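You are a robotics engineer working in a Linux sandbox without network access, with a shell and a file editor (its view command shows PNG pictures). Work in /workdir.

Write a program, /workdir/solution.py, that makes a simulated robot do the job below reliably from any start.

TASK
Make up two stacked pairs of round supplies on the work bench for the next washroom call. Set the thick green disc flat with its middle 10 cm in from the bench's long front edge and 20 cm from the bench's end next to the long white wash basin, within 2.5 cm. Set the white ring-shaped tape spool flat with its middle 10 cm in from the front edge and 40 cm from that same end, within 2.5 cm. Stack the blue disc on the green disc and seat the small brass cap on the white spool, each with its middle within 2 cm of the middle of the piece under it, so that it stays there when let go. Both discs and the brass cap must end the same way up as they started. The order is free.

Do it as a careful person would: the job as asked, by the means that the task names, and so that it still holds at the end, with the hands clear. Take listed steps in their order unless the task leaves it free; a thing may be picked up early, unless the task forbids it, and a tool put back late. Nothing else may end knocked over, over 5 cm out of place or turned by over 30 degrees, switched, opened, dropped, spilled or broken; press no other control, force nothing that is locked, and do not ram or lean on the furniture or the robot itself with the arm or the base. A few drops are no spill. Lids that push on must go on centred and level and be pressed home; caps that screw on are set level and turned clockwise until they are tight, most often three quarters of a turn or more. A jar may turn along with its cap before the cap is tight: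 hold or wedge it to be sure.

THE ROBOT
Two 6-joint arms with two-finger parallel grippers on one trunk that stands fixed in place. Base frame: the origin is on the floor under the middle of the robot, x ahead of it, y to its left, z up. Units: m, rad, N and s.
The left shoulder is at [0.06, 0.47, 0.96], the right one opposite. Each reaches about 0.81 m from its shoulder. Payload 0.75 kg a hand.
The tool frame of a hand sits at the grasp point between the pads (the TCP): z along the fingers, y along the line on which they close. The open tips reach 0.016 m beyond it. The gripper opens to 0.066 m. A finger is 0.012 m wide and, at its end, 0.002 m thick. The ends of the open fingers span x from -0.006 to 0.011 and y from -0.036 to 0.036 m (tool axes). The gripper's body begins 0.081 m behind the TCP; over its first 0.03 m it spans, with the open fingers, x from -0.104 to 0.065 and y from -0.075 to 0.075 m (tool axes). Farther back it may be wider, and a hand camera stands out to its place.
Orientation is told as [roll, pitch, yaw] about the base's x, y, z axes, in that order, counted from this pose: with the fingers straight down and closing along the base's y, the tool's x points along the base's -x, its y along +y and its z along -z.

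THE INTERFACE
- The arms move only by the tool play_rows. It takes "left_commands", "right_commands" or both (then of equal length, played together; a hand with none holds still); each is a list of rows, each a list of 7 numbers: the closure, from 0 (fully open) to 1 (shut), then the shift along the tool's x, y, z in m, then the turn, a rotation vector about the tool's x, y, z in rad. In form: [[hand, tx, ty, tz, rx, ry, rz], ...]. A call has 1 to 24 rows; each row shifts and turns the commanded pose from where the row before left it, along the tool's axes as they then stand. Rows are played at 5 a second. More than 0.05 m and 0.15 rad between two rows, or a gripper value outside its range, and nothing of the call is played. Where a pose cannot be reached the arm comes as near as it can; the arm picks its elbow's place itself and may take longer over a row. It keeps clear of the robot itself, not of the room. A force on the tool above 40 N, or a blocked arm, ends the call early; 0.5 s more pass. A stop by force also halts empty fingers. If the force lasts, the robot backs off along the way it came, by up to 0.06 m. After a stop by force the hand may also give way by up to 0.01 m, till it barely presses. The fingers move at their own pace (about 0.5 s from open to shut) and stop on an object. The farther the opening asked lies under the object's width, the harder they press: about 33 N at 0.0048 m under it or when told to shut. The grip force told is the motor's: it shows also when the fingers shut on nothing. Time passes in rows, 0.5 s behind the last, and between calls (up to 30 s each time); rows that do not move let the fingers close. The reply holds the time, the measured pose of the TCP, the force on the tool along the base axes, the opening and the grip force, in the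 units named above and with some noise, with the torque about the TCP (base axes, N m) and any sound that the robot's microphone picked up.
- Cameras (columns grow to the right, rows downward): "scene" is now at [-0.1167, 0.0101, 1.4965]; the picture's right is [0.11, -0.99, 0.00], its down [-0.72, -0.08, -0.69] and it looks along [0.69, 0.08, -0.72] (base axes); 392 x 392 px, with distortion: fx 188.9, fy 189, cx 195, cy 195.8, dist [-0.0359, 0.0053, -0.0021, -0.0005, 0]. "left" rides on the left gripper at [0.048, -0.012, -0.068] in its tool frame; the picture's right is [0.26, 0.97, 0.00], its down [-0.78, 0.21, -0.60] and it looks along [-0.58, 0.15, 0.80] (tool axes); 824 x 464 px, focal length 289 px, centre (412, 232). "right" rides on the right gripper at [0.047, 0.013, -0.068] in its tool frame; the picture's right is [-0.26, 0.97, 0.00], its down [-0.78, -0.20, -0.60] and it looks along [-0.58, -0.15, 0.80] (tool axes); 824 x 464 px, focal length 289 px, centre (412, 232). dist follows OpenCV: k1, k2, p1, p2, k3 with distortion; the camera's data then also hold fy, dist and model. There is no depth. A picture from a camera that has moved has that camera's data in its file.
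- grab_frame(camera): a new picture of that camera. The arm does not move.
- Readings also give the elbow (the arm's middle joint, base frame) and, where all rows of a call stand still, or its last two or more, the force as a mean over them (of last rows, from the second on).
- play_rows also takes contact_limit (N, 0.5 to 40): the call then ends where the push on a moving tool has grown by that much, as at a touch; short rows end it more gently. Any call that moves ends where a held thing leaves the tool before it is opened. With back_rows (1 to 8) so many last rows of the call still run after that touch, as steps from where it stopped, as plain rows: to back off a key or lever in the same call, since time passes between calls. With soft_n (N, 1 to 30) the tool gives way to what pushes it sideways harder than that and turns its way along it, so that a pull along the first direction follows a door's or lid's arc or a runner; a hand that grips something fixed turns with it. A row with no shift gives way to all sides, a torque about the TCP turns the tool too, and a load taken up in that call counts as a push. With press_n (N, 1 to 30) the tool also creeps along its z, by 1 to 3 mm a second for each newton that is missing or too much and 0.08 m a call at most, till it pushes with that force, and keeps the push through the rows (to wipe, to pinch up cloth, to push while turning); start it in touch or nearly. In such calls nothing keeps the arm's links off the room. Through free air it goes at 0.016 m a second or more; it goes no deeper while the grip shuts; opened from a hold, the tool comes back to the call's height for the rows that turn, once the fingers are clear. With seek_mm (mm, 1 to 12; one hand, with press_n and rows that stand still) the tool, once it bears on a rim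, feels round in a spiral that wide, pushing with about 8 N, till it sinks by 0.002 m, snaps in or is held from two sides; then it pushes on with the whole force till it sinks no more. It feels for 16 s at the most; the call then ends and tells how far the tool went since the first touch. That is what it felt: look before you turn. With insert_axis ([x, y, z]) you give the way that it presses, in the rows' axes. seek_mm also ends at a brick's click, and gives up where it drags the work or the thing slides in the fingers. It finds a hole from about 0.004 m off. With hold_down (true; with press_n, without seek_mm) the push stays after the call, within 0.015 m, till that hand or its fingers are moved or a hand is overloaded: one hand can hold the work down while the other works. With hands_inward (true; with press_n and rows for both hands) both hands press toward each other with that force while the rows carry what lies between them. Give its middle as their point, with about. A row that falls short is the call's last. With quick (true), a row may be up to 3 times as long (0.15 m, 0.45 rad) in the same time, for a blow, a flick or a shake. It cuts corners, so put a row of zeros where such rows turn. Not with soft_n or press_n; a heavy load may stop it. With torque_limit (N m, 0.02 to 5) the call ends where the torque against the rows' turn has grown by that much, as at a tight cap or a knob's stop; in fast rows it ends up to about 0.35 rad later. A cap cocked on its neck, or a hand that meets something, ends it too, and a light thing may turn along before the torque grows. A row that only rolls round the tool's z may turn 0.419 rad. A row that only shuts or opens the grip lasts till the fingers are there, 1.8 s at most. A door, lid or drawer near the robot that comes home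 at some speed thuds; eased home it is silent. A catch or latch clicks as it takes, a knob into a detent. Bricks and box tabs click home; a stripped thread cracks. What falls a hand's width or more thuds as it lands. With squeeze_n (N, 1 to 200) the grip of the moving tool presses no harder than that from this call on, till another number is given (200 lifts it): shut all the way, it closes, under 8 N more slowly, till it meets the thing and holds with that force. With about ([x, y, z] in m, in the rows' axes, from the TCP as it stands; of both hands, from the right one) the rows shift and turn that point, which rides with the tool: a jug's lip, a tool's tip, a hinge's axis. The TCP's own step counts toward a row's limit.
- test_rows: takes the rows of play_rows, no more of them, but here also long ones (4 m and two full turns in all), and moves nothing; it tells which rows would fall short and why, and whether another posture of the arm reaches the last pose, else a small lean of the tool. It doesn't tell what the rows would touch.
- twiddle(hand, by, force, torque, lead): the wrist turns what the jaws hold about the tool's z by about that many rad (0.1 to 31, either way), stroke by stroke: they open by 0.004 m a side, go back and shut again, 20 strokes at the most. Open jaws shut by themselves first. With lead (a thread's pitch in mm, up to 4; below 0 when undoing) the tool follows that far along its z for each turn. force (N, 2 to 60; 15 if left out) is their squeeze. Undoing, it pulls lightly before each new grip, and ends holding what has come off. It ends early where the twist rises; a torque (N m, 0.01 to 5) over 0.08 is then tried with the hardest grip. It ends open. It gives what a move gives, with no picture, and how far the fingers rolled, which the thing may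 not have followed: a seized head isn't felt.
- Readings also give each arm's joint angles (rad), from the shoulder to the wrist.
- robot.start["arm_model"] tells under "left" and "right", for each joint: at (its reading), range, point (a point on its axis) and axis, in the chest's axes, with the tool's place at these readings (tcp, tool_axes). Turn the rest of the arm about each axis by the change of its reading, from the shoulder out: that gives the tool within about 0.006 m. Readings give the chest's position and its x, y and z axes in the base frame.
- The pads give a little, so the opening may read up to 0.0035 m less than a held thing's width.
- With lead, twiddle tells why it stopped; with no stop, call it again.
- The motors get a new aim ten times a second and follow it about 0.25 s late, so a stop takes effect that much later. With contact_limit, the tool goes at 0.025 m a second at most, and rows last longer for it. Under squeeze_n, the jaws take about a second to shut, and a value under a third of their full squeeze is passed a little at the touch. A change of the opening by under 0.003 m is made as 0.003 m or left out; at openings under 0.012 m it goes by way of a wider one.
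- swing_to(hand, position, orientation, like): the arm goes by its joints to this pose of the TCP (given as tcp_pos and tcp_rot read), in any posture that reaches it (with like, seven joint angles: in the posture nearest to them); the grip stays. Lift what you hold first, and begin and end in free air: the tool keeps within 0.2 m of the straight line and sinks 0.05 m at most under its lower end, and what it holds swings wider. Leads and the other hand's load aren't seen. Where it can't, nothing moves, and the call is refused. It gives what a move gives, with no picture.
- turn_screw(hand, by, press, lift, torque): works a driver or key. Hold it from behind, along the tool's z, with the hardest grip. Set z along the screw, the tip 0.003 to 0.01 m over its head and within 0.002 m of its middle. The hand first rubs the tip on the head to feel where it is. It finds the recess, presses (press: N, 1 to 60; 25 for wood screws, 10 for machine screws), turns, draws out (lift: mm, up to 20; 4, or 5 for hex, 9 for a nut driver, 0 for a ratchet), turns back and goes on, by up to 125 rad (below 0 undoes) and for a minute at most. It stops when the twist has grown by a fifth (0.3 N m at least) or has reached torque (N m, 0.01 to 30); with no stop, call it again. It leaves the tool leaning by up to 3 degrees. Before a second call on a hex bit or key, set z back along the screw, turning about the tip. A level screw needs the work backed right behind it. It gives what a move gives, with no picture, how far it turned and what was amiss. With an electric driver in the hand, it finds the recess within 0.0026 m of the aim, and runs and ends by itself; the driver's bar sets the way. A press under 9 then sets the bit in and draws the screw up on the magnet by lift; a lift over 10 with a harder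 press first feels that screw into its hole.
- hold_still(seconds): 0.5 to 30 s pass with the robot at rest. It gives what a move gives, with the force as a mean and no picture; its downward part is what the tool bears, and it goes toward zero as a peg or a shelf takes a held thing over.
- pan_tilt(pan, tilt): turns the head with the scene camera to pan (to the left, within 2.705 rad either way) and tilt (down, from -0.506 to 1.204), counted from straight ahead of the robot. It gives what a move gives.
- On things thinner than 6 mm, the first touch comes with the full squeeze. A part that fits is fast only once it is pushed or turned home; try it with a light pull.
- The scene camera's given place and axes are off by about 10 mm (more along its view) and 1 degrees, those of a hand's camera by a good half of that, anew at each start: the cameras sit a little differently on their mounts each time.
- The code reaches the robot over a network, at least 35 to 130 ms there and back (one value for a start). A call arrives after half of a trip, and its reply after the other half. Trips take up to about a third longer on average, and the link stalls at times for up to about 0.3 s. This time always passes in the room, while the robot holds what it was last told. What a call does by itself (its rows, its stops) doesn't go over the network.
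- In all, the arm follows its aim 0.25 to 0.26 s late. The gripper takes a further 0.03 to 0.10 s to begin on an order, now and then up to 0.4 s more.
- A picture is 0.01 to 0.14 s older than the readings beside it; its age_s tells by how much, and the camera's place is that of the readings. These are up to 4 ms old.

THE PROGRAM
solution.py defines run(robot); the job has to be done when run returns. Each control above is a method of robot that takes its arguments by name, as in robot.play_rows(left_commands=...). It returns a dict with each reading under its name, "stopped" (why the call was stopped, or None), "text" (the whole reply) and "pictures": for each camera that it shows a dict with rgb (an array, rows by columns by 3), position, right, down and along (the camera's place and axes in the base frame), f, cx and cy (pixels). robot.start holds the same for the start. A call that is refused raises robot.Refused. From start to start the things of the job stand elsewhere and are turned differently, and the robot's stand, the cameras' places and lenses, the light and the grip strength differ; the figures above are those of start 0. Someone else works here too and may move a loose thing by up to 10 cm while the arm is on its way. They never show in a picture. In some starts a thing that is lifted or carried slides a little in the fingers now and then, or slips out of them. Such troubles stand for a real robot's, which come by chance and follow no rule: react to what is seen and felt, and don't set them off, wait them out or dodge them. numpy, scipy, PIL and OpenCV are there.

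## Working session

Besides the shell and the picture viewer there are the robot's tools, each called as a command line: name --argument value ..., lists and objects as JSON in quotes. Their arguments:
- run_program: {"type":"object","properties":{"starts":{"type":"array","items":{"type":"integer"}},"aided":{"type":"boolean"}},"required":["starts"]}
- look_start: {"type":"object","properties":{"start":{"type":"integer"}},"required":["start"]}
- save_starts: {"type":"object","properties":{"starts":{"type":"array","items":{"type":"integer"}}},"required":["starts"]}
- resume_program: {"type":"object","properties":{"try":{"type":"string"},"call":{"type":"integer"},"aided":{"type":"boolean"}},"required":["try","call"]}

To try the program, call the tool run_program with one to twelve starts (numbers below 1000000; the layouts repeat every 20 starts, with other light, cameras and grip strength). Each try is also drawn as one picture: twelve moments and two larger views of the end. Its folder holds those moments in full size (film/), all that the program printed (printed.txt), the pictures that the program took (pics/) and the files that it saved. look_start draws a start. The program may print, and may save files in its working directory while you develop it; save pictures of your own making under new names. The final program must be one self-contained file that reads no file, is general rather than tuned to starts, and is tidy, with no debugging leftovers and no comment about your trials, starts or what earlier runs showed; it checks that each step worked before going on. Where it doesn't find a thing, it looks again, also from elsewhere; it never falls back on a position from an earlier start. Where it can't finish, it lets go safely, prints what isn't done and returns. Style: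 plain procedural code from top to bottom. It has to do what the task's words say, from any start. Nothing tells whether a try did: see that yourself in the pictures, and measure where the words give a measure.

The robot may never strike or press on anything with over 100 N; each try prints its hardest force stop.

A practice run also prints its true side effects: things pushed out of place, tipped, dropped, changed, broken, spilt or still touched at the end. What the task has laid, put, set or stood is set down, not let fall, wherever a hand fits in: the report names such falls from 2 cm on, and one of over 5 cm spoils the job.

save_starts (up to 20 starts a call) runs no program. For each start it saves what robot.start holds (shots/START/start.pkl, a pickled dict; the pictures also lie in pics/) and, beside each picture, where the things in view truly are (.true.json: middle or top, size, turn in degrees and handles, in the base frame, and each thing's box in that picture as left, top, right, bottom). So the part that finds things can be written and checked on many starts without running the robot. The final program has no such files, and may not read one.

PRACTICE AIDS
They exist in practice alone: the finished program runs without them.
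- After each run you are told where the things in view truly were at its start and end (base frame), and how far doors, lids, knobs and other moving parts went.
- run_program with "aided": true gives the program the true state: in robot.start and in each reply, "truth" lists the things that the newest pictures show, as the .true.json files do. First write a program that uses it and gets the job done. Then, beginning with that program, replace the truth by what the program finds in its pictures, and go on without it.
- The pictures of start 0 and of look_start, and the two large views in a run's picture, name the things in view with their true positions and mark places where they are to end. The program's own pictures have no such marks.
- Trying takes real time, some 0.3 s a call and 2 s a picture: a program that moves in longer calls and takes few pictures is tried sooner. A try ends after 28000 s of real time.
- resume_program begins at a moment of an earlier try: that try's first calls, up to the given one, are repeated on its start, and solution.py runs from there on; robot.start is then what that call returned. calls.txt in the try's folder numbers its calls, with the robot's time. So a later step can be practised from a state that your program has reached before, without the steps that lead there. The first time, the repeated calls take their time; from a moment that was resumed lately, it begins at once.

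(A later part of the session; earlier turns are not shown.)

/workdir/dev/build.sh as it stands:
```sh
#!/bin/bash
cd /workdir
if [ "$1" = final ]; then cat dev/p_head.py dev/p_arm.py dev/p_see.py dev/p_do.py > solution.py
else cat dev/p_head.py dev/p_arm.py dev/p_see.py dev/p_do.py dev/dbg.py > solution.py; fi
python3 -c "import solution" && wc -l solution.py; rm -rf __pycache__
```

```bash
cd /workdir; ls runs | tail -15; ls runs/011_start13; cut -c1-260 runs/011_start13/trace.txt | grep -v "dq " | head -150; dev/build.sh final
```

```text
010_start6
010_start7
010_start9
011_start12
011_start13
011_start14
011_start15
011_start16
011_start17
011_start18
011_start19
011_start21
011_start23
011_start28
011_start31
calls.txt
film
film.png
log.pkl
pics
printed.txt
solution.py
trace.txt
        opening 0.066 0.066 0.1 [-0.7  1.3 -0.3] 
        opening 0.066 0.066 0.1 [-0.3  0.3 -0.3] 
    8.2 move l [ 400.  240. 1100.]  err [-1.1 -0.7  4.7] elb 1.62 F [-7.1, 6.7, -4.2] op 0.066  
        LOOK 0 l tw [ 1.9 -1.8  0.9] eye 0.97  |cap [551 139 861][-1 -1  1] 1.00 d9 |blue [546  31 865][-3  2  5] 0.94 d9 |spool [566 252 865][-3 -1  5] 0.99 d8 |green [ 597 -162  864][-3  4  4] 0.97 d12
        bench [501.4] [] {}
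   12.8 move l [ 360.  380. 1120.]  err [-4.3  0.9  2.7] elb 1.77 F [6.7, -2.9, 1.1] op 0.066  
   15.4 move r [ 420. -220. 1060.]  err [-0.8  0.4  3.7] elb 1.60 F [-9.7, -9.4, -4.8] op 0.066  
        LOOK 1 r tw [ 4.   2.  -4.4] eye 0.96  |cap [555 143 864][3 3 4] 0.89 d12 |blue [550  28 868][ 1 -1  8] 0.83 d9 |green [ 601 -162  867][1 4 7] 0.98 d8
        bench [501.4 501. ] [-255.5] {'green': array([601.1, -55.5, 866.4]), 'spool': array([601.3, 144.5, 866.4])}
   19.5 move r [ 360. -380. 1120.]  err [-3.5 -1.5  3.8] elb 1.81 F [10.0, 5.6, 6.7] op 0.066  
   23.4 move l [ 440.  100. 1040.]  err [ 0.6 -0.1 -1.7] elb 1.24 F [-8.9, 8.8, -2.7] op 0.066  
        LOOK 2 l tw [ 1.7 -1.8  0.7] eye 1.00  |cap [551 140 860][-1  0  0] 0.98 d7 |blue [545  31 865][-4  2  5] 0.98 d6 |spool [566 251 863][-3 -2  3] 0.99 d7 |green [ 594 -158  866][-6  8  6] 0.83 d10
        bench [501.4 501.  496.1] [-255.5] {'green': array([601. , -55.5, 864.9]), 'spool': array([601. , 144.5, 864.9])}
   28.4 move l [ 360.  380. 1120.]  err [-1.4  0.8  1.9] elb 1.77 F [10.5, -4.0, 5.0] op 0.066  
   30.6 move r [ 440. -320. 1040.]  err [0.1 0.1 0. ] elb 1.71 F [-11.8, -6.5, -4.0] op 0.066  
        LOOK 3 r tw [ 4.2  1.4 -4.6] eye 0.99  |green [ 599 -166  867][-1  0  7] 0.77 d9
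        bench [501.4 501.  496.1] [-255.5] {'green': array([601. , -55.5, 864.9]), 'spool': array([601. , 144.5, 864.9])}
   33.7 move r [ 360. -380. 1120.]  err [-1.9  0.2  1.4] elb 1.79 F [7.9, 3.6, 3.2] op 0.066  
   35.7 move l [ 440.  360. 1040.]  err [-1.4  0.1  0.6] elb 1.86 F [0.3, -0.3, 6.8] op 0.066  
        LOOK 4 l tw [ 2.4 -0.5  0.1] eye 1.00  |cap [555 138 862][ 3 -2  2] 0.99 d9 |blue [551  29 864][2 0 4] 0.96 d10 |spool [569 253 865][0 0 5] 0.91 d7
        bench [501.4 501.  496.1 501.1] [-255.5] {'green': array([601. , -55.5, 864.9]), 'spool': array([601. , 144.5, 864.9])}
   38.8 move l [ 360.  380. 1120.]  err [1.1 0.7 1.7] elb 1.78 F [3.3, 0.5, -7.7] op 0.066  
   42.5 move r [ 440.  -80. 1040.]  err [ 0.   1.2 -2.4] elb 1.12 F [-10.9, -17.7, -7.5] op 0.066  
        LOOK 5 r tw [ 3.6  2.3 -4.2] eye 0.99  |blue [550  34 867][1 5 7] 0.91 d7 |green [ 600 -158  867][0 8 7] 0.89 d7
        bench [501.4 501.  496.1 501.1 500.6] [-255.5 -248. ] {'green': array([600.8, -51.8, 864.9]), 'spool': array([601. , 148.2, 864.9])}
PLAN ('green', 'right', array([ 600. , -158. ,  867.3]), array([600.8, -51.8, 864.9]), None, 'tilt 35 yaw 30 38 cost 2.0')
   46.2 move r [ 570.2 -175.2  954.4]  err [-0.4 -1.  -1.5] elb 1.40 F [2.6, 3.1, 6.9] op 0.066  
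        opening 0.066 0.066 0.1 [-0.1 -0.4 -1.8] 
        LOOK 6 r tw [ 4.7  2.6 -4.6] eye 0.99  |blue [548  34 864][-1  5  4] 0.79 d7 |green [ 599 -158  865][-1  8  5] 0.93 d3
   50.4 move r [ 584.8 -166.   913.7]  err [ 0.3 -1.5 -0.8] elb 1.36 F [-15.5, -9.9, 0.8] op 0.066  
        LOOK 7 r tw [ 4.6  2.6 -4.6] eye 0.99  |green [ 599 -157  864][-1  9  4] 0.97 d2
   53.0 move r [ 593.7 -160.1  886.4]  err [ 0.8 -0.8  0.5] elb 1.33 F [-16.0, -9.8, 1.9] op 0.066  
        LOOK 8 r tw [ 4.5  2.6 -4.8] eye 0.99  |green [ 599 -157  864][-1  9  4] 0.96 d2
        opening 0 0.049 17.6 [2.1 2.2 1.7] 
   57.0 move r [ 593.7 -160.4  907.7]  err [ -1.9  -0.2 -13.8] elb 1.31 F [3.0, 3.0, -7.5] op 0.049  
   58.4 move r [ 593.7 -160.4  907.7]  err [-0.1 -1.2 -4.9] elb 1.31 F [-1.5, -0.9, -9.4] op 0.049  
   59.4 move r [ 593.7 -160.4  907.7] trim err [-0.  -1.  -0.9] elb 1.30 F [-1.5, -1.5, -10.0] op 0.049  
   62.3 move r [596.3 -55.3 907.8]  err [-0.5  0.2  3.5] elb 0.82 F [-6.4, -4.8, 2.5] op 0.049  
        LOOK 9 r tw [ 4.4  2.7 -4.2] eye 0.99  |green [597 -52 886][-2  9  4] 0.88 d1 |blue [549  39 861][ 0 10  1] 0.78 d4 held_at [12.2  0.3 22.8]
   64.7 move r [598.6 -53.9 895.5]  err [1.4 2.1 2.4] elb 0.81 F [-21.8, -17.7, -0.9] op 0.049  
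   65.8 move r [598.6 -53.9 895.5] trim err [-0.9 -0.7 -4. ] elb 0.82 F [8.2, 5.4, 2.8] op 0.049  
   66.8 move r [598.6 -53.9 895.5] trim err [-0.2  0.3  1.3] elb 0.81 F [-22.0, -16.8, -3.0] op 0.049  
        LOOK 10 r tw [ 4.5  2.9 -5. ] eye 0.99  |green [600 -51 871][-1  9  4] 0.87 d1 held_at [12.2  0.1 23.4]
   69.0 move r [598.4 -53.6 885.8] TOUCH [ 2.   1.3 -6.1] err [2.  1.3 4.9] elb 0.81 F [4.2, 4.6, 5.7] op 0.049  
        relax [0.7 0.4 3.1] [-17.6, -14.3, -4.5] 
        opening 0.066 0.066 0.1 [0.1 0.  0.3] 
   72.7 move r [596.6 -55.4 922.3]  err [-0.3 -0.5 -5. ] elb 0.80 F [7.3, 4.9, -6.5] op 0.066  
   74.5 move r [578.1 -69.3 959.1]  err [0.9 0.8 3.7] elb 0.93 F [22.3, 19.0, -0.1] op 0.066  
        opening 0.066 0.066 0.0 [-0.2 -0.1  0.1] 
        LOOK 11 r tw [ 4.5  3.4 -4.4] eye 0.99  |cap [553 153 861][ 1 13  1] 0.98 d7 |blue [549  41 861][ 0 12  1] 0.71 d6 |green [604 -49 864][-1  8  4] 0.87 d4
PLAN ('blue', 'right', array([548.6,  38.6, 861.4]), array([603.6, -48.6, 885.6]), 'green', 'tilt 40 yaw 46 38 cost 3.7')
   79.1 move r [521.9  10.7 947. ]  err [0.7 1.9 4.6] elb 0.99 F [4.7, 2.3, 4.9] op 0.066  
        opening 0.065 0.066 0.0 [-0.2  0.2 -0.8] 
        LOOK 12 r tw [ 4.   4.3 -3.9] eye 0.99  |cap [548 150 862][-4 10  2] 0.86 d7 |blue [544  38 864][-5  9  4] 0.89 d3 |green [599 -47 864][-6 10  4] 0.94 d4
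   84.0 move r [531.9  25.1 910.1]  err [ 1.  -0.5  1.6] elb 0.94 F [-16.0, -18.5, 0.6] op 0.066  
        LOOK 13 r tw [ 4.   4.4 -4. ] eye 0.99  |blue [545  39 863][-4 10  3] 0.97 d2 |green [600 -47 863][-5 10  3] 0.88 d3
   86.6 move r [540.1  34.  883.8]  err [0.3 0.8 0.5] elb 0.85 F [-17.9, -20.7, 1.2] op 0.066  
        LOOK 14 r tw [ 4.   4.  -4.1] eye 0.99  |blue [545  39 863][-4 10  3] 0.97 d2
        opening 0 0.0408 17.9 [0.9 1.6 1.7] 
   91.0 move r [536.6  31.5 920.8]  err [-1.3  0.  -4.9] elb 0.85 F [6.6, 7.1, -7.1] op 0.0408  
   92.0 move r [536.6  31.5 920.8] trim err [-1.2  0.   1. ] elb 0.83 F [-2.4, -2.9, -8.3] op 0.0408  
   94.7 move r [599.  -52.2 921.6]  err [ 0.8  0.2 -1.5] elb 0.95 F [21.9, 18.3, -3.1] op 0.0408  
        LOOK 15 r tw [ 4.6  3.5 -4.1] eye 0.99  |blue [601 -48 897][-3 10  3] 0.90 d1 |cap [550 153 862][-2 13  2] 0.78 d7 held_at [12.5  0.4 20.5]
PRINT Note: the green disc is not where it was.
   96.9 move r [599.4 -52.3 922.8] trim err [-0.3 -0.5  2. ] elb 0.95 F [-3.6, -1.9, -8.9] op 0.0408  
   99.9 move r [ 567.7 -134.3  922.9]  err [1.1 1.  4.3] elb 1.45 F [17.8, 12.9, -2.2] op 0.0408  
        LOOK 16 r tw [ 4.7  3.2 -4.6] eye 0.99  |blue [ 571 -130  905][-3 10  5] 0.90 d1 |green [602 -49 865][-3  8  5] 0.77 d5 held_at [12.5  0.6 19.9]
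  102.4 move r [ 568.2 -134.2  892. ]  err [0.5 0.3 2.9] elb 1.48 F [2.6, 2.5, 6.2] op 0.0408  
  103.4 move r [ 568.2 -134.2  892. ] trim err [ 0.2  0.  -0. ] elb 1.49 F [2.8, 3.6, 5.7] op 0.0408  
        LOOK 17 r tw [ 4.6  3.2 -4.9] eye 0.99  |blue [ 570 -131  869][-4 10  4] 0.89 d1 held_at [12.6  0.4 20.2]
  105.7 move r [ 568.4 -134.2  881.6] TOUCH [ 1.   0.8 -5.3] err [1.  0.8 5.1] elb 1.50 F [3.8, 2.9, 9.5] op 0.0408  
        relax [0.  0.1 0.1] [6.8, 6.1, 0.0] 
        opening 0.065 0.0648 0.1 [-0.1  0.   0. ] 
  109.6 move r [ 563.7 -137.   914.2]  err [-0.7 -0.6  0.2] elb 1.50 F [15.9, 10.8, -5.3] op 0.0648  
  111.4 move r [ 541.2 -151.7  951.8]  err [-0.6 -0.3  2.5] elb 1.59 F [15.4, 10.2, -3.6] op 0.0648  
        opening 0.066 0.0648 0.0 [-1.4 -0.8 -1.6] 
        LOOK 18 r tw [ 4.7  2.9 -4.3] eye 0.99  |cap [550 154 862][-2 14  2] 0.67 d14 |blue [ 572 -131  865][-3 10  5] 0.90 d3 |green [602 -48 864][-3  9  4] 0.93 d5
        opening 0.0868 0.0648 0.0 [-0.5  0.   0.2] 
        opening 0.066 0.0648 0.1 [-0.3  0.   0.4] 
  120.7 move r [ 360. -380. 1120.]  err [-3.8  1.2  7.8] elb 1.81 F [1.2, 2.1, -8.6] op 0.0648  
  122.9 move l [ 400.  240. 1100.]  err [ 0.4 -0.1  0. ] elb 1.63 F [-9.6, 7.8, -5.9] op 0.066  
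        LOOK 19 l tw [ 2.  -1.6  0.8] eye 1.00  |cap [551 139 862][-1 -1  2] 1.00 d9 |blue [ 573 -139  864][-2  2  4] 0.98 d11 |spool [566 251 865][-3 -2  5] 0.99 d8 |green [602 -56 864][-3  1  4] 0.96 d10
  126.4 move l [ 360.  380. 1120.]  err [-1.3  0.8 -1.2] elb 1.77 F [9.4, -4.2, 3.5] op 0.066  
  129.1 move r [ 420. -220. 1060.]  err [0.1 1.6 3. ] elb 1.60 F [-10.1, -9.9, -5.8] op 0.0648  
        LOOK 20 r tw [ 3.9  2.5 -4.4] eye 0.99  |blue [ 576 -137  865][1 4 5] 0.99 d7 |green [607 -53 863][2 4 3] 0.75 d10
PLAN ('blue', 'right', array([ 576.3, -136.6,  864.8]), array([607.4, -53.1, 885. ]), 'green', 'tilt 40 yaw 33 37 cost 2.8')
  132.4 move r [ 543.9 -157.5  950.4]  err [ 1.2 -0.2 -0.9] elb 1.56 F [-13.9, -8.6, 0.7] op 0.0648  
        opening 0.065 0.0648 0.1 [0.7 0.2 0.6] 
        LOOK 21 r tw [ 4.7  3.  -4.5] eye 0.99  |blue [ 572 -132  865][-3  9  5] 0.90 d3 |green [603 -49 864][-2  8  4] 0.90 d5
  137.3 move r [ 557.1 -141.7  911.2]  err [0.5 0.7 0.2] elb 1.51 F [-13.0, -10.0, 2.2] op 0.0648  
        LOOK 22 r tw [ 4.5  3.2 -4.8] eye 0.99  |blue [ 572 -131  864][-3 10  4] 0.98 d2 |green [602 -49 864][-3  8  4] 0.80 d5
  139.7 move r [ 566.9 -134.4  885. ]  err [0.2 0.4 0.4] elb 1.48 F [-13.3, -9.9, 2.4] op 0.0648  
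        LOOK 23 r tw [ 4.6  2.8 -5. ] eye 0.99  |blue [ 572 -130  864][-3 11  4] 0.97 d2 |green [602 -47 864][-3 10  4] 0.77 d4
        opening 0 0.041 17.9 [1.1 0.2 0.8] 
  144.4 move r [ 562.4 -137.6  921.5]  err [-1.5 -0.7 -9.5] elb 1.47 F [-1.5, 0.8, -9.7] op 0.041  
  145.4 move r [ 562.4 -137.6  921.5] trim err [ 1.1 -0.3 -2.2] elb 1.46 F [4.9, 1.8, -6.3] op 0.041  
  148.8 move r [602.  -57.1 922.2]  err [-1.1  0.2 -0.7] elb 0.93 F [-21.8, -18.8, -2.5] op 0.041  
        LOOK 24 r tw [ 4.7  3.7 -4.5] eye 0.99  |blue [605 -51 899][-2 10  4] 0.86 d1 |cap [552 152 863][ 0 12  3] 0.83 d7 held_at [10.2 -0.  22.2]
PRINT Note: the green disc is not where it was.
  150.9 move r [600.6 -57.1 923.4] trim err [-0.   0.9 -1.3] elb 0.92 F [-23.0, -18.3, -3.2] op 0.041  
  154.2 move r [ 565.6 -135.2  923.5]  err [-0.8 -1.6 -3.7] elb 1.45 F [17.7, 13.2, -2.5] op 0.041  
        LOOK 25 r tw [ 4.7  3.7 -5.4] eye 0.99  |blue [ 569 -132  897][-2 11  4] 0.88 d1 |green [603 -50 865][-2  7  5] 0.72 d6 held_at [10.1  0.1 22.3]
  156.5 move r [ 565.5 -135.3  893.4]  err [-0.6 -0.5  0. ] elb 1.48 F [3.2, 2.7, 5.7] op 0.041  
        LOOK 26 r tw [ 4.6  3.  -4.9] eye 0.99  |blue [ 569 -132  871][-2 10  4] 0.91 d1 held_at [10.4  0.2 21.7]
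  158.8 move r [ 564.9 -135.8  882.5] TOUCH [ 1.1  0.2 -7.3] err [1.1 0.2 3.6] elb 1.49 F [0.8, 3.4, 7.7] op 0.041  
        relax [0.2 0.2 0.1] [4.4, 3.7, -1.0] 
        opening 0.065 0.065 0.1 [-0.1  0.   0.1] 
  162.7 move r [ 560.7 -139.   913.9]  err [-0.5 -0.  -0.3] elb 1.49 F [12.2, 8.9, -4.6] op 0.065  
  164.5 move r [ 539.  -153.2  951.3]  err [-0.4  1.1  1.9] elb 1.58 F [14.6, 11.2, -3.6] op 0.065  
        opening 0.066 0.065 0.1 [-0.2 -0.3  0. ] 
        LOOK 27 r tw [ 4.7  3.2 -4.6] eye 0.99  |blue [ 569 -133  865][-4  9  5] 0.90 d3 |green [602 -49 864][-3  8  4] 0.93 d5
        opening 0.087 0.065 0.1 [-0.3 -0.5  0.1] 
        opening 0.066 0.065 0.0 [-0.1 -0.2  0.1] 
  173.4 move r [ 360. -380. 1120.]  err [-3.9 -0.1  7.7] elb 1.81 F [0.9, 1.5, -8.1] op 0.065  
  175.8 move l [ 400.  240. 1100.]  err [ 0.7 -0.3 -0.5] elb 1.61 F [-8.5, 8.3, -5.6] op 0.066  
        LOOK 28 l tw [ 2.  -1.7  0.8] eye 1.00  |cap [552 139 862][ 0 -1  2] 0.96 d9 |blue [ 571 -141  864][-2  1  4] 0.98 d11 |spool [566 251 865][-3 -2  5] 0.99 d8 |green [603 -56 864][-2  1  4] 0.86 d11
  179.0 move l [ 360.  380. 1120.]  err [0.1 0.4 0.5] elb 1.77 F [12.1, -5.0, 5.7] op 0.066  
  181.7 move r [ 420. -220. 1060.]  err [-1.   0.7  1.3] elb 1.61 F [-8.2, -7.5, -3.8] op 0.065  
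        LOOK 29 r tw [ 4.1  2.4 -4.4] eye 0.99  |blue [ 574 -137  865][1 5 5] 0.98 d7 |green [607 -52 864][2 5 4] 0.74 d10
PLAN ('blue', 'right', array([ 574.2, -136.9,  865.4]), array([607.3, -52.2, 886. ]), 'green', 'tilt 40 yaw 33 37 cost 2.8')
  185.0 move r [ 541.8 -157.8  951. ]  err [ 0.4 -1.3 -3.1] elb 1.57 F [-14.2, -7.2, 0.2] op 0.065  
        opening 0.065 0.065 0.0 [0.5 0.1 0.3] 
        LOOK 30 r tw [ 4.7  3.  -4.6] eye 0.99  |blue [ 570 -133  865][-3  9  5] 0.92 d3 |green [603 -49 864][-2  8  4] 0.89 d5
  189.7 move r [ 555.1 -142.8  911.4]  err [ 0.9  0.3 -0.6] elb 1.52 F [-11.2, -9.9, 2.1] op 0.065  
        LOOK 31 r tw [ 4.6  3.1 -4.7] eye 0.99  |blue [ 570 -132  864][-3 10  4] 0.98 d2 |green [601 -48 865][-4  9  5] 0.80 d5
  192.3 move r [ 564.7 -135.2  885.1]  err [ 0.2 -0.1  0. ] elb 1.49 F [-12.9, -9.5, 2.2] op 0.065  
        LOOK 32 r tw [ 4.6  2.9 -5. ] eye 0.99  |blue [ 570 -131  864][-3 11  4] 0.97 d2 |green [602 -47 864][-3 10  4] 0.79 d4
        opening 0 0.041 18.5 [1.2 2.1 1.1] 
  197.2 move r [ 560.3 -136.9  921.1]  err [-1.1 -0.8 -8.6] elb 1.48 F [-1.5, -0.6, -10.1] op 0.041  
  198.2 move r [ 560.3 -136.9  921.1] trim err [-0.9  0.4 -2.6] elb 1.47 F [7.0, 5.1, -4.8] op 0.041  
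  201.4 move r [601.8 -56.4 921.8]  err [-1.1  0.4 -0.3] elb 0.92 F [-13.7, -11.4, 0.5] op 0.041  
        LOOK 33 r tw [ 4.6  3.3 -4.3] eye 0.99  |blue [604 -52 899][-2  9  4] 0.89 d1 |cap [551 152 862][-1 12  2] 0.80 d7 held_at [10.8  0.1 21.5]
PRINT Note: the green disc is not where it was.
  203.8 move r [600.4 -56.2 923.3] trim err [-1.   0.3 -1.3] elb 0.91 F [-22.9, -17.5, -2.8] op 0.041  
  206.8 move r [ 566.5 -134.8  923.3]  err [-0.4  0.3 -3. ] elb 1.43 F [18.7, 12.8, -2.9] op 0.041  
        LOOK 34 r tw [ 4.7  3.3 -5. ] eye 0.99  |blue [ 569 -131  897][-2 10  3] 0.89 d1 |green [603 -49 864][-2  8  4] 0.73 d5 held_at [10.7  0.2 21.5]
  209.0 move r [ 566.4 -134.8  893.2]  err [-0.   0.7  3.2] elb 1.46 F [1.8, 3.1, 5.0] op 0.041  
  210.0 move r [ 566.4 -134.8  893.2] trim err [ 1.1 -0.3 -0.6] elb 1.48 F [3.4, 3.6, 6.1] op 0.041  
        LOOK 35 r tw [ 4.6  3.3 -5.1] eye 0.99  |blue [ 570 -131  870][-3 11  3] 0.89 d1 held_at [11.1  0.3 20.8]
  212.2 move r [ 567.5 -135.1  882. ] TOUCH [ 0.7  0.  -6.7] err [0.7 0.  3.9] elb 1.49 F [3.7, 2.3, 9.0] op 0.041  
        relax [0.3 0.4 0.2] [7.5, 6.2, -0.8] 
        opening 0.065 0.065 0.1 [-0.2 -0.3 -0.1] 
  216.2 move r [ 562.9 -138.6  913.6]  err [-0.2  1.  -0.3] elb 1.49 F [13.9, 11.6, -5.0] op 0.065  
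  218.0 move r [ 541.1 -153.   951. ]  err [-0.5  0.6  1.5] elb 1.58 F [14.6, 11.7, -3.8] op 0.065  
        opening 0.066 0.065 0.0 [-0.2 -0.3 -0.1] 
        LOOK 36 r tw [ 4.7  3.2 -4.4] eye 0.99  |blue [ 571 -132  865][-4  9  5] 0.90 d3 |green [602 -48 864][-3  9  4] 0.93 d5
        opening 0.087 0.065 0.0 [-0.2 -0.3  0.3] 
        opening 0.066 0.065 0.0 [-0.1 -0.3  0.1] 
  226.7 move r [ 360. -380. 1120.]  err [-2.4  0.   5.7] elb 1.81 F [1.1, 2.7, -8.6] op 0.065  
  228.9 move l [ 400.  240. 1100.]  err [-0.2  0.1  0.1] elb 1.62 F [-8.6, 8.4, -5.9] op 0.066  
1093 solution.py
```

run_program --starts '[40,42,44,46]'

```text
start 40: the program ran to its end; ended at 265 s after 157 calls; force stops 0; side effects: none; picture: runs/012_start40/film.png
truly, at the start (base frame, m): rim block middle [0.563, -0.231, 0.871], turned 148.0 degrees; thread tape spool middle [0.592, 0.421, 0.867], turned -105.0 degrees; cistern tablet middle [0.615, 0.074, 0.869], turned 67.0 degrees; brass stop end middle [0.582, 0.268, 0.869], turned 98.0 degrees
truly, at the end (base frame, m): rim block middle [0.601, -0.062, 0.871], turned 160.0 degrees; thread tape spool middle [0.603, 0.139, 0.867], turned -131.0 degrees; cistern tablet middle [0.603, -0.06, 0.891], turned 83.0 degrees; brass stop end middle [0.606, 0.137, 0.884], turned 86.0 degrees
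truly, parts that move: kitchen scale tare button slides from 0 (shut) to 2 (open) mm: -0 at the start, -0 to -0 on the way, -0 at the end; floor cleaner trigger turns from 0 (shut) to 20 (open) degrees: -0 at the start, -0 to -0 on the way, -0 at the end; glass cleaner trigger turns from 0 (shut) to 20 (open) degrees: -0 at the start, -0 to -0 on the way, -0 at the end; scrubber on-off key slides from 0 (shut) to 4 (open) mm: -0 at the start, -0 to -0 on the way, -0 at the end; scrubber brush turns from 0 (shut) to 360 (open) degrees: 0 at the start, 0 to 0 on the way, 0 at the end
Note: the blue disc slipped out of the left hand.
Both stacks are in place.

start 42: the program ran to its end; ended at 204 s after 117 calls; force stops 0; side effects: none; picture: runs/012_start42/film.png
truly, at the start (base frame, m): rim block middle [0.653, -0.339, 0.871], turned -1.0 degrees; thread tape spool middle [0.581, 0.205, 0.867], turned 88.0 degrees; cistern tablet middle [0.53, -0.207, 0.869], turned 130.0 degrees; brass stop end middle [0.552, 0.092, 0.869], turned 133.0 degrees
truly, at the end (base frame, m): rim block middle [0.6, -0.154, 0.871], turned 17.0 degrees; thread tape spool middle [0.601, 0.038, 0.867], turned 76.0 degrees; cistern tablet middle [0.604, -0.152, 0.891], turned 132.0 degrees; brass stop end middle [0.605, 0.033, 0.884], turned 130.0 degrees
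truly, parts that move: floor cleaner trigger turns from 0 (shut) to 20 (open) degrees: -0 at the start, -0 to -0 on the way, -0 at the end; kitchen scale tare button slides from 0 (shut) to 2 (open) mm: -0 at the start, -0 to -0 on the way, -0 at the end; glass cleaner trigger turns from 0 (shut) to 20 (open) degrees: -0 at the start, -0 to -0 on the way, -0 at the end
Both stacks are in place.

start 44: the program ran to its end; ended at 266 s after 142 calls; force stops 0; side effects: none; picture: runs/012_start44/film.png
truly, at the start (base frame, m): rim block middle [0.53, -0.173, 0.871], turned -141.0 degrees; thread tape spool middle [0.563, 0.418, 0.867], turned 44.0 degrees; cistern tablet middle [0.617, 0.024, 0.869], turned -22.0 degrees; brass stop end middle [0.583, 0.311, 0.869], turned 19.0 degrees
truly, at the end (base frame, m): rim block middle [0.602, -0.06, 0.871], turned -137.0 degrees; thread tape spool middle [0.614, 0.143, 0.867], turned 18.0 degrees; cistern tablet middle [0.603, -0.059, 0.891], turned -32.0 degrees; brass stop end middle [0.613, 0.143, 0.884], turned 5.0 degrees
truly, parts that move: kitchen scale tare button slides from 0 (shut) to 2 (open) mm: -0 at the start, -0 to -0 on the way, -0 at the end; floor cleaner trigger turns from 0 (shut) to 20 (open) degrees: -0 at the start, -0 to -0 on the way, -0 at the end; glass cleaner trigger turns from 0 (shut) to 20 (open) degrees: -0 at the start, -0 to -0 on the way, -0 at the end; scrubber brush turns from 0 (shut) to 360 (open) degrees: 0 at the start, 0 to 0 on the way, 0 at the end; scrubber on-off key slides from 0 (shut) to 4 (open) mm: -0 at the start, -0 to -0 on the way, -0 at the end
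Both stacks are in place.

start 46: the program ran to its end; ended at 256 s after 146 calls; force stops 0; side effects: none; picture: runs/012_start46/film.png
truly, at the start (base frame, m): rim block middle [0.651, -0.147, 0.871], turned 32.0 degrees; thread tape spool middle [0.572, 0.341, 0.867], turned 94.0 degrees; cistern tablet middle [0.535, 0.161, 0.869], turned -39.0 degrees; brass stop end middle [0.55, 0.276, 0.869], turned -30.0 degrees
truly, at the end (base frame, m): rim block middle [0.603, -0.057, 0.871], turned 41.0 degrees; thread tape spool middle [0.602, 0.143, 0.867], turned 108.0 degrees; cistern tablet middle [0.605, -0.056, 0.891], turned -55.0 degrees; brass stop end middle [0.604, 0.144, 0.884], turned -60.0 degrees
truly, parts that move: kitchen scale tare button slides from 0 (shut) to 2 (open) mm: -0 at the start, -0 to -0 on the way, -0 at the end; floor cleaner trigger turns from 0 (shut) to 20 (open) degrees: -0 at the start, -0 to -0 on the way, -0 at the end; glass cleaner trigger turns from 0 (shut) to 20 (open) degrees: -0 at the start, -0 to -0 on the way, -0 at the end
Both stacks are in place.
```

```bash
cd /workdir; dev/build.sh; for f in runs/01[01]_*/trace.txt; do if grep -q "slipped" $f; then echo "== $f"; grep -v "dq " $f | grep -B7 -A0 "slipped" | cut -c1-250 | grep -v "^ *opening 0.0[46]"; fi; done; cat dev/show.py dev/an17.py dev/lib.py
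```

```text
1142 solution.py
== runs/010_start1/trace.txt
        LOOK 5 r tw [ 1.2 -0.5 -1.4] eye 0.99  |blue [607 -43 858][ 4 -1 -2] 0.98 d4 |green [ 625 -134  859][ 3 -2 -1] 0.98 d3
   44.0 move r [ 613.  -140.9  908.8]  err [-1.1  1.2 -0.6] elb 0.97 F [-21.8, -13.8, -0.8] op 0.066  
        LOOK 6 r tw [ 1.2 -0.7 -1.5] eye 0.99  |blue [607 -43 858][ 4 -1 -2] 0.87 d4 |green [ 625 -134  858][ 3 -2 -2] 0.97 d2
   46.5 move r [ 621.1 -136.2  880.8]  err [ 0.7  2.1 -0.5] elb 0.92 F [-20.6, -11.6, 0.9] op 0.066  
        LOOK 7 r tw [ 1.2 -0.8 -1.4] eye 0.99  |blue [607 -43 858][ 4 -1 -2] 0.77 d4 |green [ 626 -134  858][ 4 -2 -2] 0.86 d2
        opening 0 0.0499 20.1 [ 1.5 -0.2  0.3] 
   51.4 move r [ 619.4 -136.6  911.5]  err [-1.2  0.3 -9.7] elb 0.90 F [3.2, 1.6, 1.2] op 0.0 stopped in row 6 (right hand): the held thing left the tool; the comma 
PRINT Note: the green disc slipped out of the right hand.
--
        LOOK 30 r tw [ 1.3 -0.6 -1.7] eye 0.99  |blue [607 -43 857][ 4 -1 -3] 0.91 d2 |spool [608  83 858][ 3 -1 -2] 0.60 d10
        opening 0 0.0411 19.7 [0.6 1.8 1. ] 
  199.8 move r [600.7 -50.2 916. ]  err [-0.   0.5 -7.1] elb 0.61 F [0.9, 0.5, -8.3] op 0.0411  
  200.8 move r [600.7 -50.2 916. ] trim err [-0.1  0.2  5.5] elb 0.59 F [27.9, 18.8, 0.5] op 0.0411  
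  202.0 move r [600.7 -50.2 916. ] trim err [-1.  -0.9 -5.7] elb 0.63 F [-6.8, -4.6, -2.0] op 0.0411 stopped in row 2 (right hand): the force on the tool passed its limit  
  203.0 move r [600.7 -50.2 916. ] trim err [-0.3 -0.4 -3.3] elb 0.62 F [-16.7, -12.2, -7.1] op 0.0411  
  206.3 move r [ 600.4 -117.3  916.1]  err [ 1.  -0.6  1.8] elb 1.08 F [10.5, 6.0, 2.4] op 0.0 stopped in row 10 (right hand): the held thing left the tool; the comm 
PRINT Note: the blue disc slipped out of the right hand.
== runs/010_start3/trace.txt
        opening 0 0.0421 18.8 [ 1.4 -0.8  0.2] 
   82.5 move l [596.3  76.4 900.7]  err [ -1.2  -0.1 -14.7] elb 0.92 F [5.7, -5.8, -7.6] op 0.0421  
   83.9 move l [596.3  76.4 900.7]  err [ -1.    1.2 -11.8] elb 0.92 F [19.8, -15.4, -4.0] op 0.0421  
   85.3 move l [596.3  76.4 900.7] trim err [0.1 1.1 1. ] elb 0.89 F [-2.0, 3.0, -9.8] op 0.0421  
   87.3 move l [546.6  22.1 900.8]  err [ 0.   0.8 -2.9] elb 0.95 F [23.1, -21.8, -0.9] op 0.0428  
        LOOK 13 l tw [-2.8  0.5  2.1] eye 0.99  |green [601 -62 859][ 2 -1 -1] 0.80 d5
   89.6 move l [546.6  22.1 886.8] trim err [-0.8 -0.3 12.1] elb 0.95 F [-3.2, 2.9, 0.0] op 0.0 stopped in row 1 (left hand): the held thing left the tool; the comman 
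PRINT Note: the blue disc slipped out of the left hand.
--
        LOOK 23 r tw [ 1.2 -0.2 -2.2] eye 0.99  |blue [551  21 862][4 0 2] 0.96 d2 |spool [603 139 862][3 0 2] 1.00 d6 |green [603 -60 862][4 1 2] 0.90 d3
  162.4 move r [546.7  16.1 882.4]  err [-1.1  0.5 -0.8] elb 0.92 F [-19.1, -17.8, 1.6] op 0.0659  
        LOOK 24 r tw [ 1.1 -0.  -2.1] eye 0.99  |blue [551  21 862][4 0 2] 0.91 d2 |spool [604 139 861][4 0 1] 1.00 d6
        opening 0 0.0418 19.1 [ 1.7  1.2 -0.1] 
  167.1 move r [542.3  12.8 917.3]  err [ -0.1  -0.7 -15.9] elb 0.91 F [16.1, 15.5, -4.6] op 0.0418  
  168.5 move r [542.3  12.8 917.3]  err [ -1.5   0.1 -10.4] elb 0.91 F [10.3, 10.6, -6.1] op 0.0418  
  170.8 move r [542.3  12.8 917.3] trim err [0.7 0.7 6.6] elb 0.86 F [3.8, 5.2, 1.0] op 0.013 stopped in row 4 (right hand): the held thing left the tool; the comma 
PRINT Note: the blue disc slipped out of the right hand.
== runs/010_start9/trace.txt
        LOOK 6 l tw [ 3.4 -1.6 -2.9] eye 0.99  |blue [666  28 866][ 2 -2  6] 0.96 d2
        opening 0 0.0418 17.9 [ 0.4 -0.7  0. ] 
   50.4 move l [656.   36.  902.5]  err [ -0.1   0.7 -18.1] elb 0.70 F [27.8, -19.6, -5.8] op 0.0418  
   51.8 move l [656.   36.  902.5]  err [ -2.3   2.5 -17.9] elb 0.71 F [1.3, -0.9, -8.2] op 0.0418  
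   53.2 move l [656.   36.  902.5]  err [-0.3  0.3 -6.2] elb 0.70 F [7.8, -5.2, -7.3] op 0.0418  
   54.2 move l [656.   36.  902.5] trim err [ 1.  -0.4  2.4] elb 0.67 F [0.2, 0.7, -9.6] op 0.0418  
   59.0 move l [544.7  27.5 903.6]  err [-0.2 -0.4  4. ] elb 1.36 F [1.9, -3.2, 0.1] op 0.0 stopped in row 15 (left hand): the held thing left the tool; the comma 
PRINT Note: the blue disc slipped out of the left hand.
== runs/011_start13/trace.txt
  347.9 move l [544.   72.6 916.3]  err [1.6 0.2 1. ] elb 1.00 F [-18.2, 15.1, -1.3] op 0.0418  
        LOOK 59 l tw [ 2.  -1.   0.1] eye 1.00  |cap [554  65 863][3 0 3] 0.98 d3 |spool [604 145 864][2 0 4] 0.99 d3
  350.9 move l [550.3  68.1 888.3]  err [-0.  -0.7  0.5] elb 0.99 F [-18.4, 15.4, 0.3] op 0.0418  
        LOOK 60 l tw [ 1.8 -1.1  0. ] eye 1.00  |cap [554  66 863][3 1 3] 0.96 d2 |spool [604 145 864][2 0 4] 0.99 d3
        opening 0 0.019 17.9 [ 0.8 -0.7  0.3] 
  356.0 move l [548.2  69.  919. ]  err [-0.  -0.2 -2.6] elb 0.95 F [-0.2, 1.0, -8.6] op 0.019  
  358.8 move l [601.2 147.5 918.3]  err [ 1.1  2.7 -0.4] elb 0.95 F [8.3, -4.1, 2.1] op 0.0 stopped in row 9 (left hand): the held thing left the tool; the comman 
PRINT Note: the brass cap slipped out of the left hand.
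== runs/011_start14/trace.txt
        LOOK 5 r tw [ 0.7 -0.4 -1.7] eye 0.98  |green [ 653 -181  860][ 3 -2  0] 0.97 d3
   43.2 move r [ 649.  -183.   882.8]  err [0.1 1.  2.7] elb 0.93 F [-10.1, -5.8, 3.0] op 0.066  
        LOOK 6 r tw [ 0.7 -0.8 -1.5] eye 0.98  |green [ 654 -181  861][ 4 -2  1] 0.95 d2
        opening 0 0.0496 17.3 [ 0.4  1.5 -2. ] 
   47.6 move r [ 646.6 -181.9  905.1]  err [ -1.2  -1.7 -11.5] elb 0.90 F [3.2, 1.3, -7.5] op 0.0496  
   49.0 move r [ 646.6 -181.9  905.1] trim err [ 0.4 -0.9  2.2] elb 0.85 F [-5.0, -1.9, -7.9] op 0.0496  
   51.5 move r [ 596.9 -114.5  904.9]  err [ 7.4 -9.6 -3.1] elb 0.96 F [-4.3, -1.9, -1.5] op 0.0077 stopped in row 7 (right hand): the held thing left the tool; the comma 
PRINT Note: the green disc slipped out of the right hand.
== runs/011_start15/trace.txt
        LOOK 23 l tw [-2.2  0.8  1.6] eye 0.99  |cap [547 161 860][ 2 -5  0] 0.88 d3
  168.4 move l [541.9 163.7 885. ]  err [-0.  -0.5  0.1] elb 1.58 F [-13.2, 7.8, 2.0] op 0.0418  
        LOOK 24 l tw [-2.1  0.8  1.8] eye 0.99  |cap [546 160 860][ 1 -6  0] 0.96 d2 |spool [604  85 861][ 1 -5  1] 0.71 d9
        opening 0 0.0188 19.2 [ 2.2 -1.1  1.5] 
  173.2 move l [539.9 164.7 915.2]  err [-0.5  1.5 -8.2] elb 1.56 F [0.1, -1.2, -9.6] op 0.0188  
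  174.2 move l [539.9 164.7 915.2] trim err [ 0.4  1.2 -3.3] elb 1.55 F [1.0, -0.2, -8.8] op 0.0188  
  177.3 move l [607.   86.5 915.3]  err [-23.5  27.2   0.3] elb 1.18 F [4.1, -2.0, 1.8] op 0.0 stopped in row 10 (left hand): the held thing left the tool; the comma 
PRINT Note: the brass cap slipped out of the left hand.
== runs/011_start16/trace.txt
        LOOK 5 r tw [-0.4 -0.1  2.9] eye 1.00  |green [ 561 -248  863][2 2 3] 0.96 d3
   40.2 move r [ 556.7 -249.6  885. ]  err [ 0.1 -0.1 -0.8] elb 1.65 F [-13.1, -5.6, 2.1] op 0.066  
        LOOK 6 r tw [-0.3  0.3  2.4] eye 1.00  |green [ 561 -248  862][2 2 2] 0.94 d2
        opening 0 0.0495 15.4 [ 1.7 -1.1  0.2] 
   44.4 move r [ 555.9 -251.9  903.6]  err [-1.5  0.7 -6. ] elb 1.64 F [1.1, 0.7, -10.1] op 0.0495  
   45.4 move r [ 555.9 -251.9  903.6] trim err [-0.1  0.4  0.2] elb 1.61 F [-0.4, -0.5, -8.5] op 0.0495  
   48.3 move r [ 599.1 -112.2  903.4]  err [-17.1 -55.2   1.5] elb 1.29 F [2.6, 1.9, 1.8] op 0.0041 stopped in row 8 (right hand): the held thing left the tool; the comma 
PRINT Note: the green disc slipped out of the right hand.
--
  201.2 move l [548.6 155.8 911.4]  err [-0.8  0.3 -0.5] elb 1.39 F [-11.8, 7.4, 3.1] op 0.0437  
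        LOOK 28 l tw [ 0.7 -2.1 -0.3] eye 1.00  |cap [560 149 859][ 4  3 -1] 0.95 d3 |spool [605  89 860][4 4 0] 0.87 d5
  204.1 move l [556.1 151.5 884.4]  err [ 0.5  4.9 -1.4] elb 1.38 F [-16.5, 8.2, 1.6] op 0.0437  
  205.1 move l [556.1 151.5 884.4] trim err [1.1 0.6 0. ] elb 1.38 F [-15.4, 11.0, 1.6] op 0.0437  
        LOOK 29 l tw [ 0.9 -1.9 -0.5] eye 1.00  |cap [560 149 859][ 4  3 -1] 0.92 d2 |spool [606  88 859][ 5  3 -1] 0.87 d5
        opening 0 0.0189 15.9 [ 1.5 -1.2  0.9] 
  210.8 move l [555.2 153.2 913.8]  err [ 0.8  1.9 -0.5] elb 1.35 F [-0.4, 0.4, 0.4] op 0.0 stopped in row 5 (left hand): the held thing left the tool; the comman 
PRINT Note: the brass cap slipped out of the left hand.
== runs/011_start21/trace.txt
   89.0 move r [ 678.8 -258.6  883. ]  err [0.1 0.7 0.5] elb 0.91 F [-25.7, -10.2, -0.6] op 0.0659  
        LOOK 13 r tw [ 1.4 -0.8 -0.2] eye 0.99  |green [ 684 -257  860][3 0 0] 0.95 d2
        opening 0 0.0492 18.9 [1.6 0.2 0.2] 
   93.8 move r [ 675.9 -259.3  916.2]  err [ -1.2  -0.6 -16.8] elb 0.88 F [-2.6, -1.0, -9.5] op 0.0492  
   95.2 move r [ 675.9 -259.3  916.2]  err [-0.3 -0.  -8.1] elb 0.89 F [31.6, 12.7, -0.2] op 0.0492  
   96.2 move r [ 675.9 -259.3  916.2] trim err [-0.3 -0.1 -1. ] elb 0.87 F [-4.7, -2.5, -9.2] op 0.0492  
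   99.5 move r [ 599.  -113.6  915.9]  err [  8.1 -14.6   0. ] elb 0.94 F [8.4, 5.8, 2.3] op 0.0289 stopped in row 13 (right hand): the held thing left the tool; the comm 
PRINT Note: the green disc slipped out of the right hand.
import sys
sys.path.insert(0,'/workdir/dev')
from an17 import *
def tile(run,i,name,Z=4,H=50):
    job,arm,v,T=replay(run,i)
    pl=v.found[name].place if name in v.found else T[name]
    c=S.project(v,pl+S.UP*.008).astype(int)
    def cut(im): return cv2.resize(cv2.copyMakeBorder(im,H+200,H+200,H+200,H+200,cv2.BORDER_CONSTANT)[c[1]+200:c[1]+200+2*H,c[0]+200:c[0]+200+2*H],None,fx=Z,fy=Z,interpolation=cv2.INTER_CUBIC)
    im=cut(v.picture['rgb'])
    m=cut(cv2.cvtColor(np.clip(v.maps[name]*(200 if name=='spool' else 400),0,255).astype(np.uint8),cv2.COLOR_GRAY2RGB))
    for n,f in v.found.items():
        for p in S.project(v,S.outline(v,n,f.shape,f.place,f.yaw)[0]):
            q=(p-c+H+.5)*Z
            cv2.circle(m,(int(q[0]),int(q[1])),1,(255,0,255) if n=='cap' else (255,0,0),-1)
    cv2.putText(im,'%s %d'%(run,i),(3,14),0,.5,(255,255,0))
    return np.vstack([im,m])
if __name__=='__main__':
    name=sys.argv[1];H=int(sys.argv[2])
    ts=[tile(a.split(':')[0],int(a.split(':')[1]),name,max(1,200//H),H) for a in sys.argv[3:]]
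    cv2.imwrite('/tmp/a.png',np.hstack(ts)[...,::-1])
import sys,pickle
sys.path.insert(0,'/workdir/dev')
import numpy as np, cv2
from lib import load
from types import SimpleNamespace
S=SimpleNamespace(**load())
from types import SimpleNamespace
def replay(run,i):
    L=pickle.load(open(f'/workdir/runs/{run}/log.pkl','rb'))[i]
    arm,reading,places,doubts,last_seen,corner,along=pickle.loads(L['pre'])[:7]
    class R:
        def grab_frame(s,camera): return {'pictures':{camera:L['p']}}
    job=SimpleNamespace(robot=R(),reading=reading,places=places,doubts=doubts,last_seen=last_seen,corner=corner,along=along,arms={arm.hand:arm})
    return job,arm,S.look(job,arm),L['T']
def crop(v,name,Z=4,H=70):
    f=v.found[name];c=S.project(v,f.place+S.UP*.008).astype(int)
    im=cv2.copyMakeBorder(v.picture['rgb'],H,H,H,H,cv2.BORDER_CONSTANT)[c[1]:c[1]+2*H,c[0]:c[0]+2*H]
    im=cv2.resize(im,None,fx=Z,fy=Z,interpolation=cv2.INTER_CUBIC)
    for n,f in v.found.items():
        for p in S.project(v,S.outline(v,n,f.shape,f.place,f.yaw)[0]):
            q=(p-c+H+.5)*Z
            cv2.circle(im,(int(q[0]),int(q[1])),1,(255,0,255) if n=='cap' else (0,255,255),-1)
    return im
if __name__=='__main__':
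    ims=[]
    for run,idx in(('009_start8',(33,35,36,38)),('009_start11',(37,39,40,42))):
        ims.append(np.hstack([crop(replay(run,i)[2],'cap',3,70) for i in idx]))
    cv2.imwrite('/tmp/a.png',np.vstack(ims)[...,::-1])
import pickle,sys,time,glob,json
import numpy as np
def load(names=('p_head','p_arm','p_see')):
    g={}
    exec(''.join(open(f'/workdir/dev/{n}.py').read() for n in names),g)
    return g
NM={'rim block':'green','cistern tablet':'blue','thread tape spool':'spool','brass stop end':'cap'}
np.set_printoptions(precision=1,suppress=True,linewidth=220)
```

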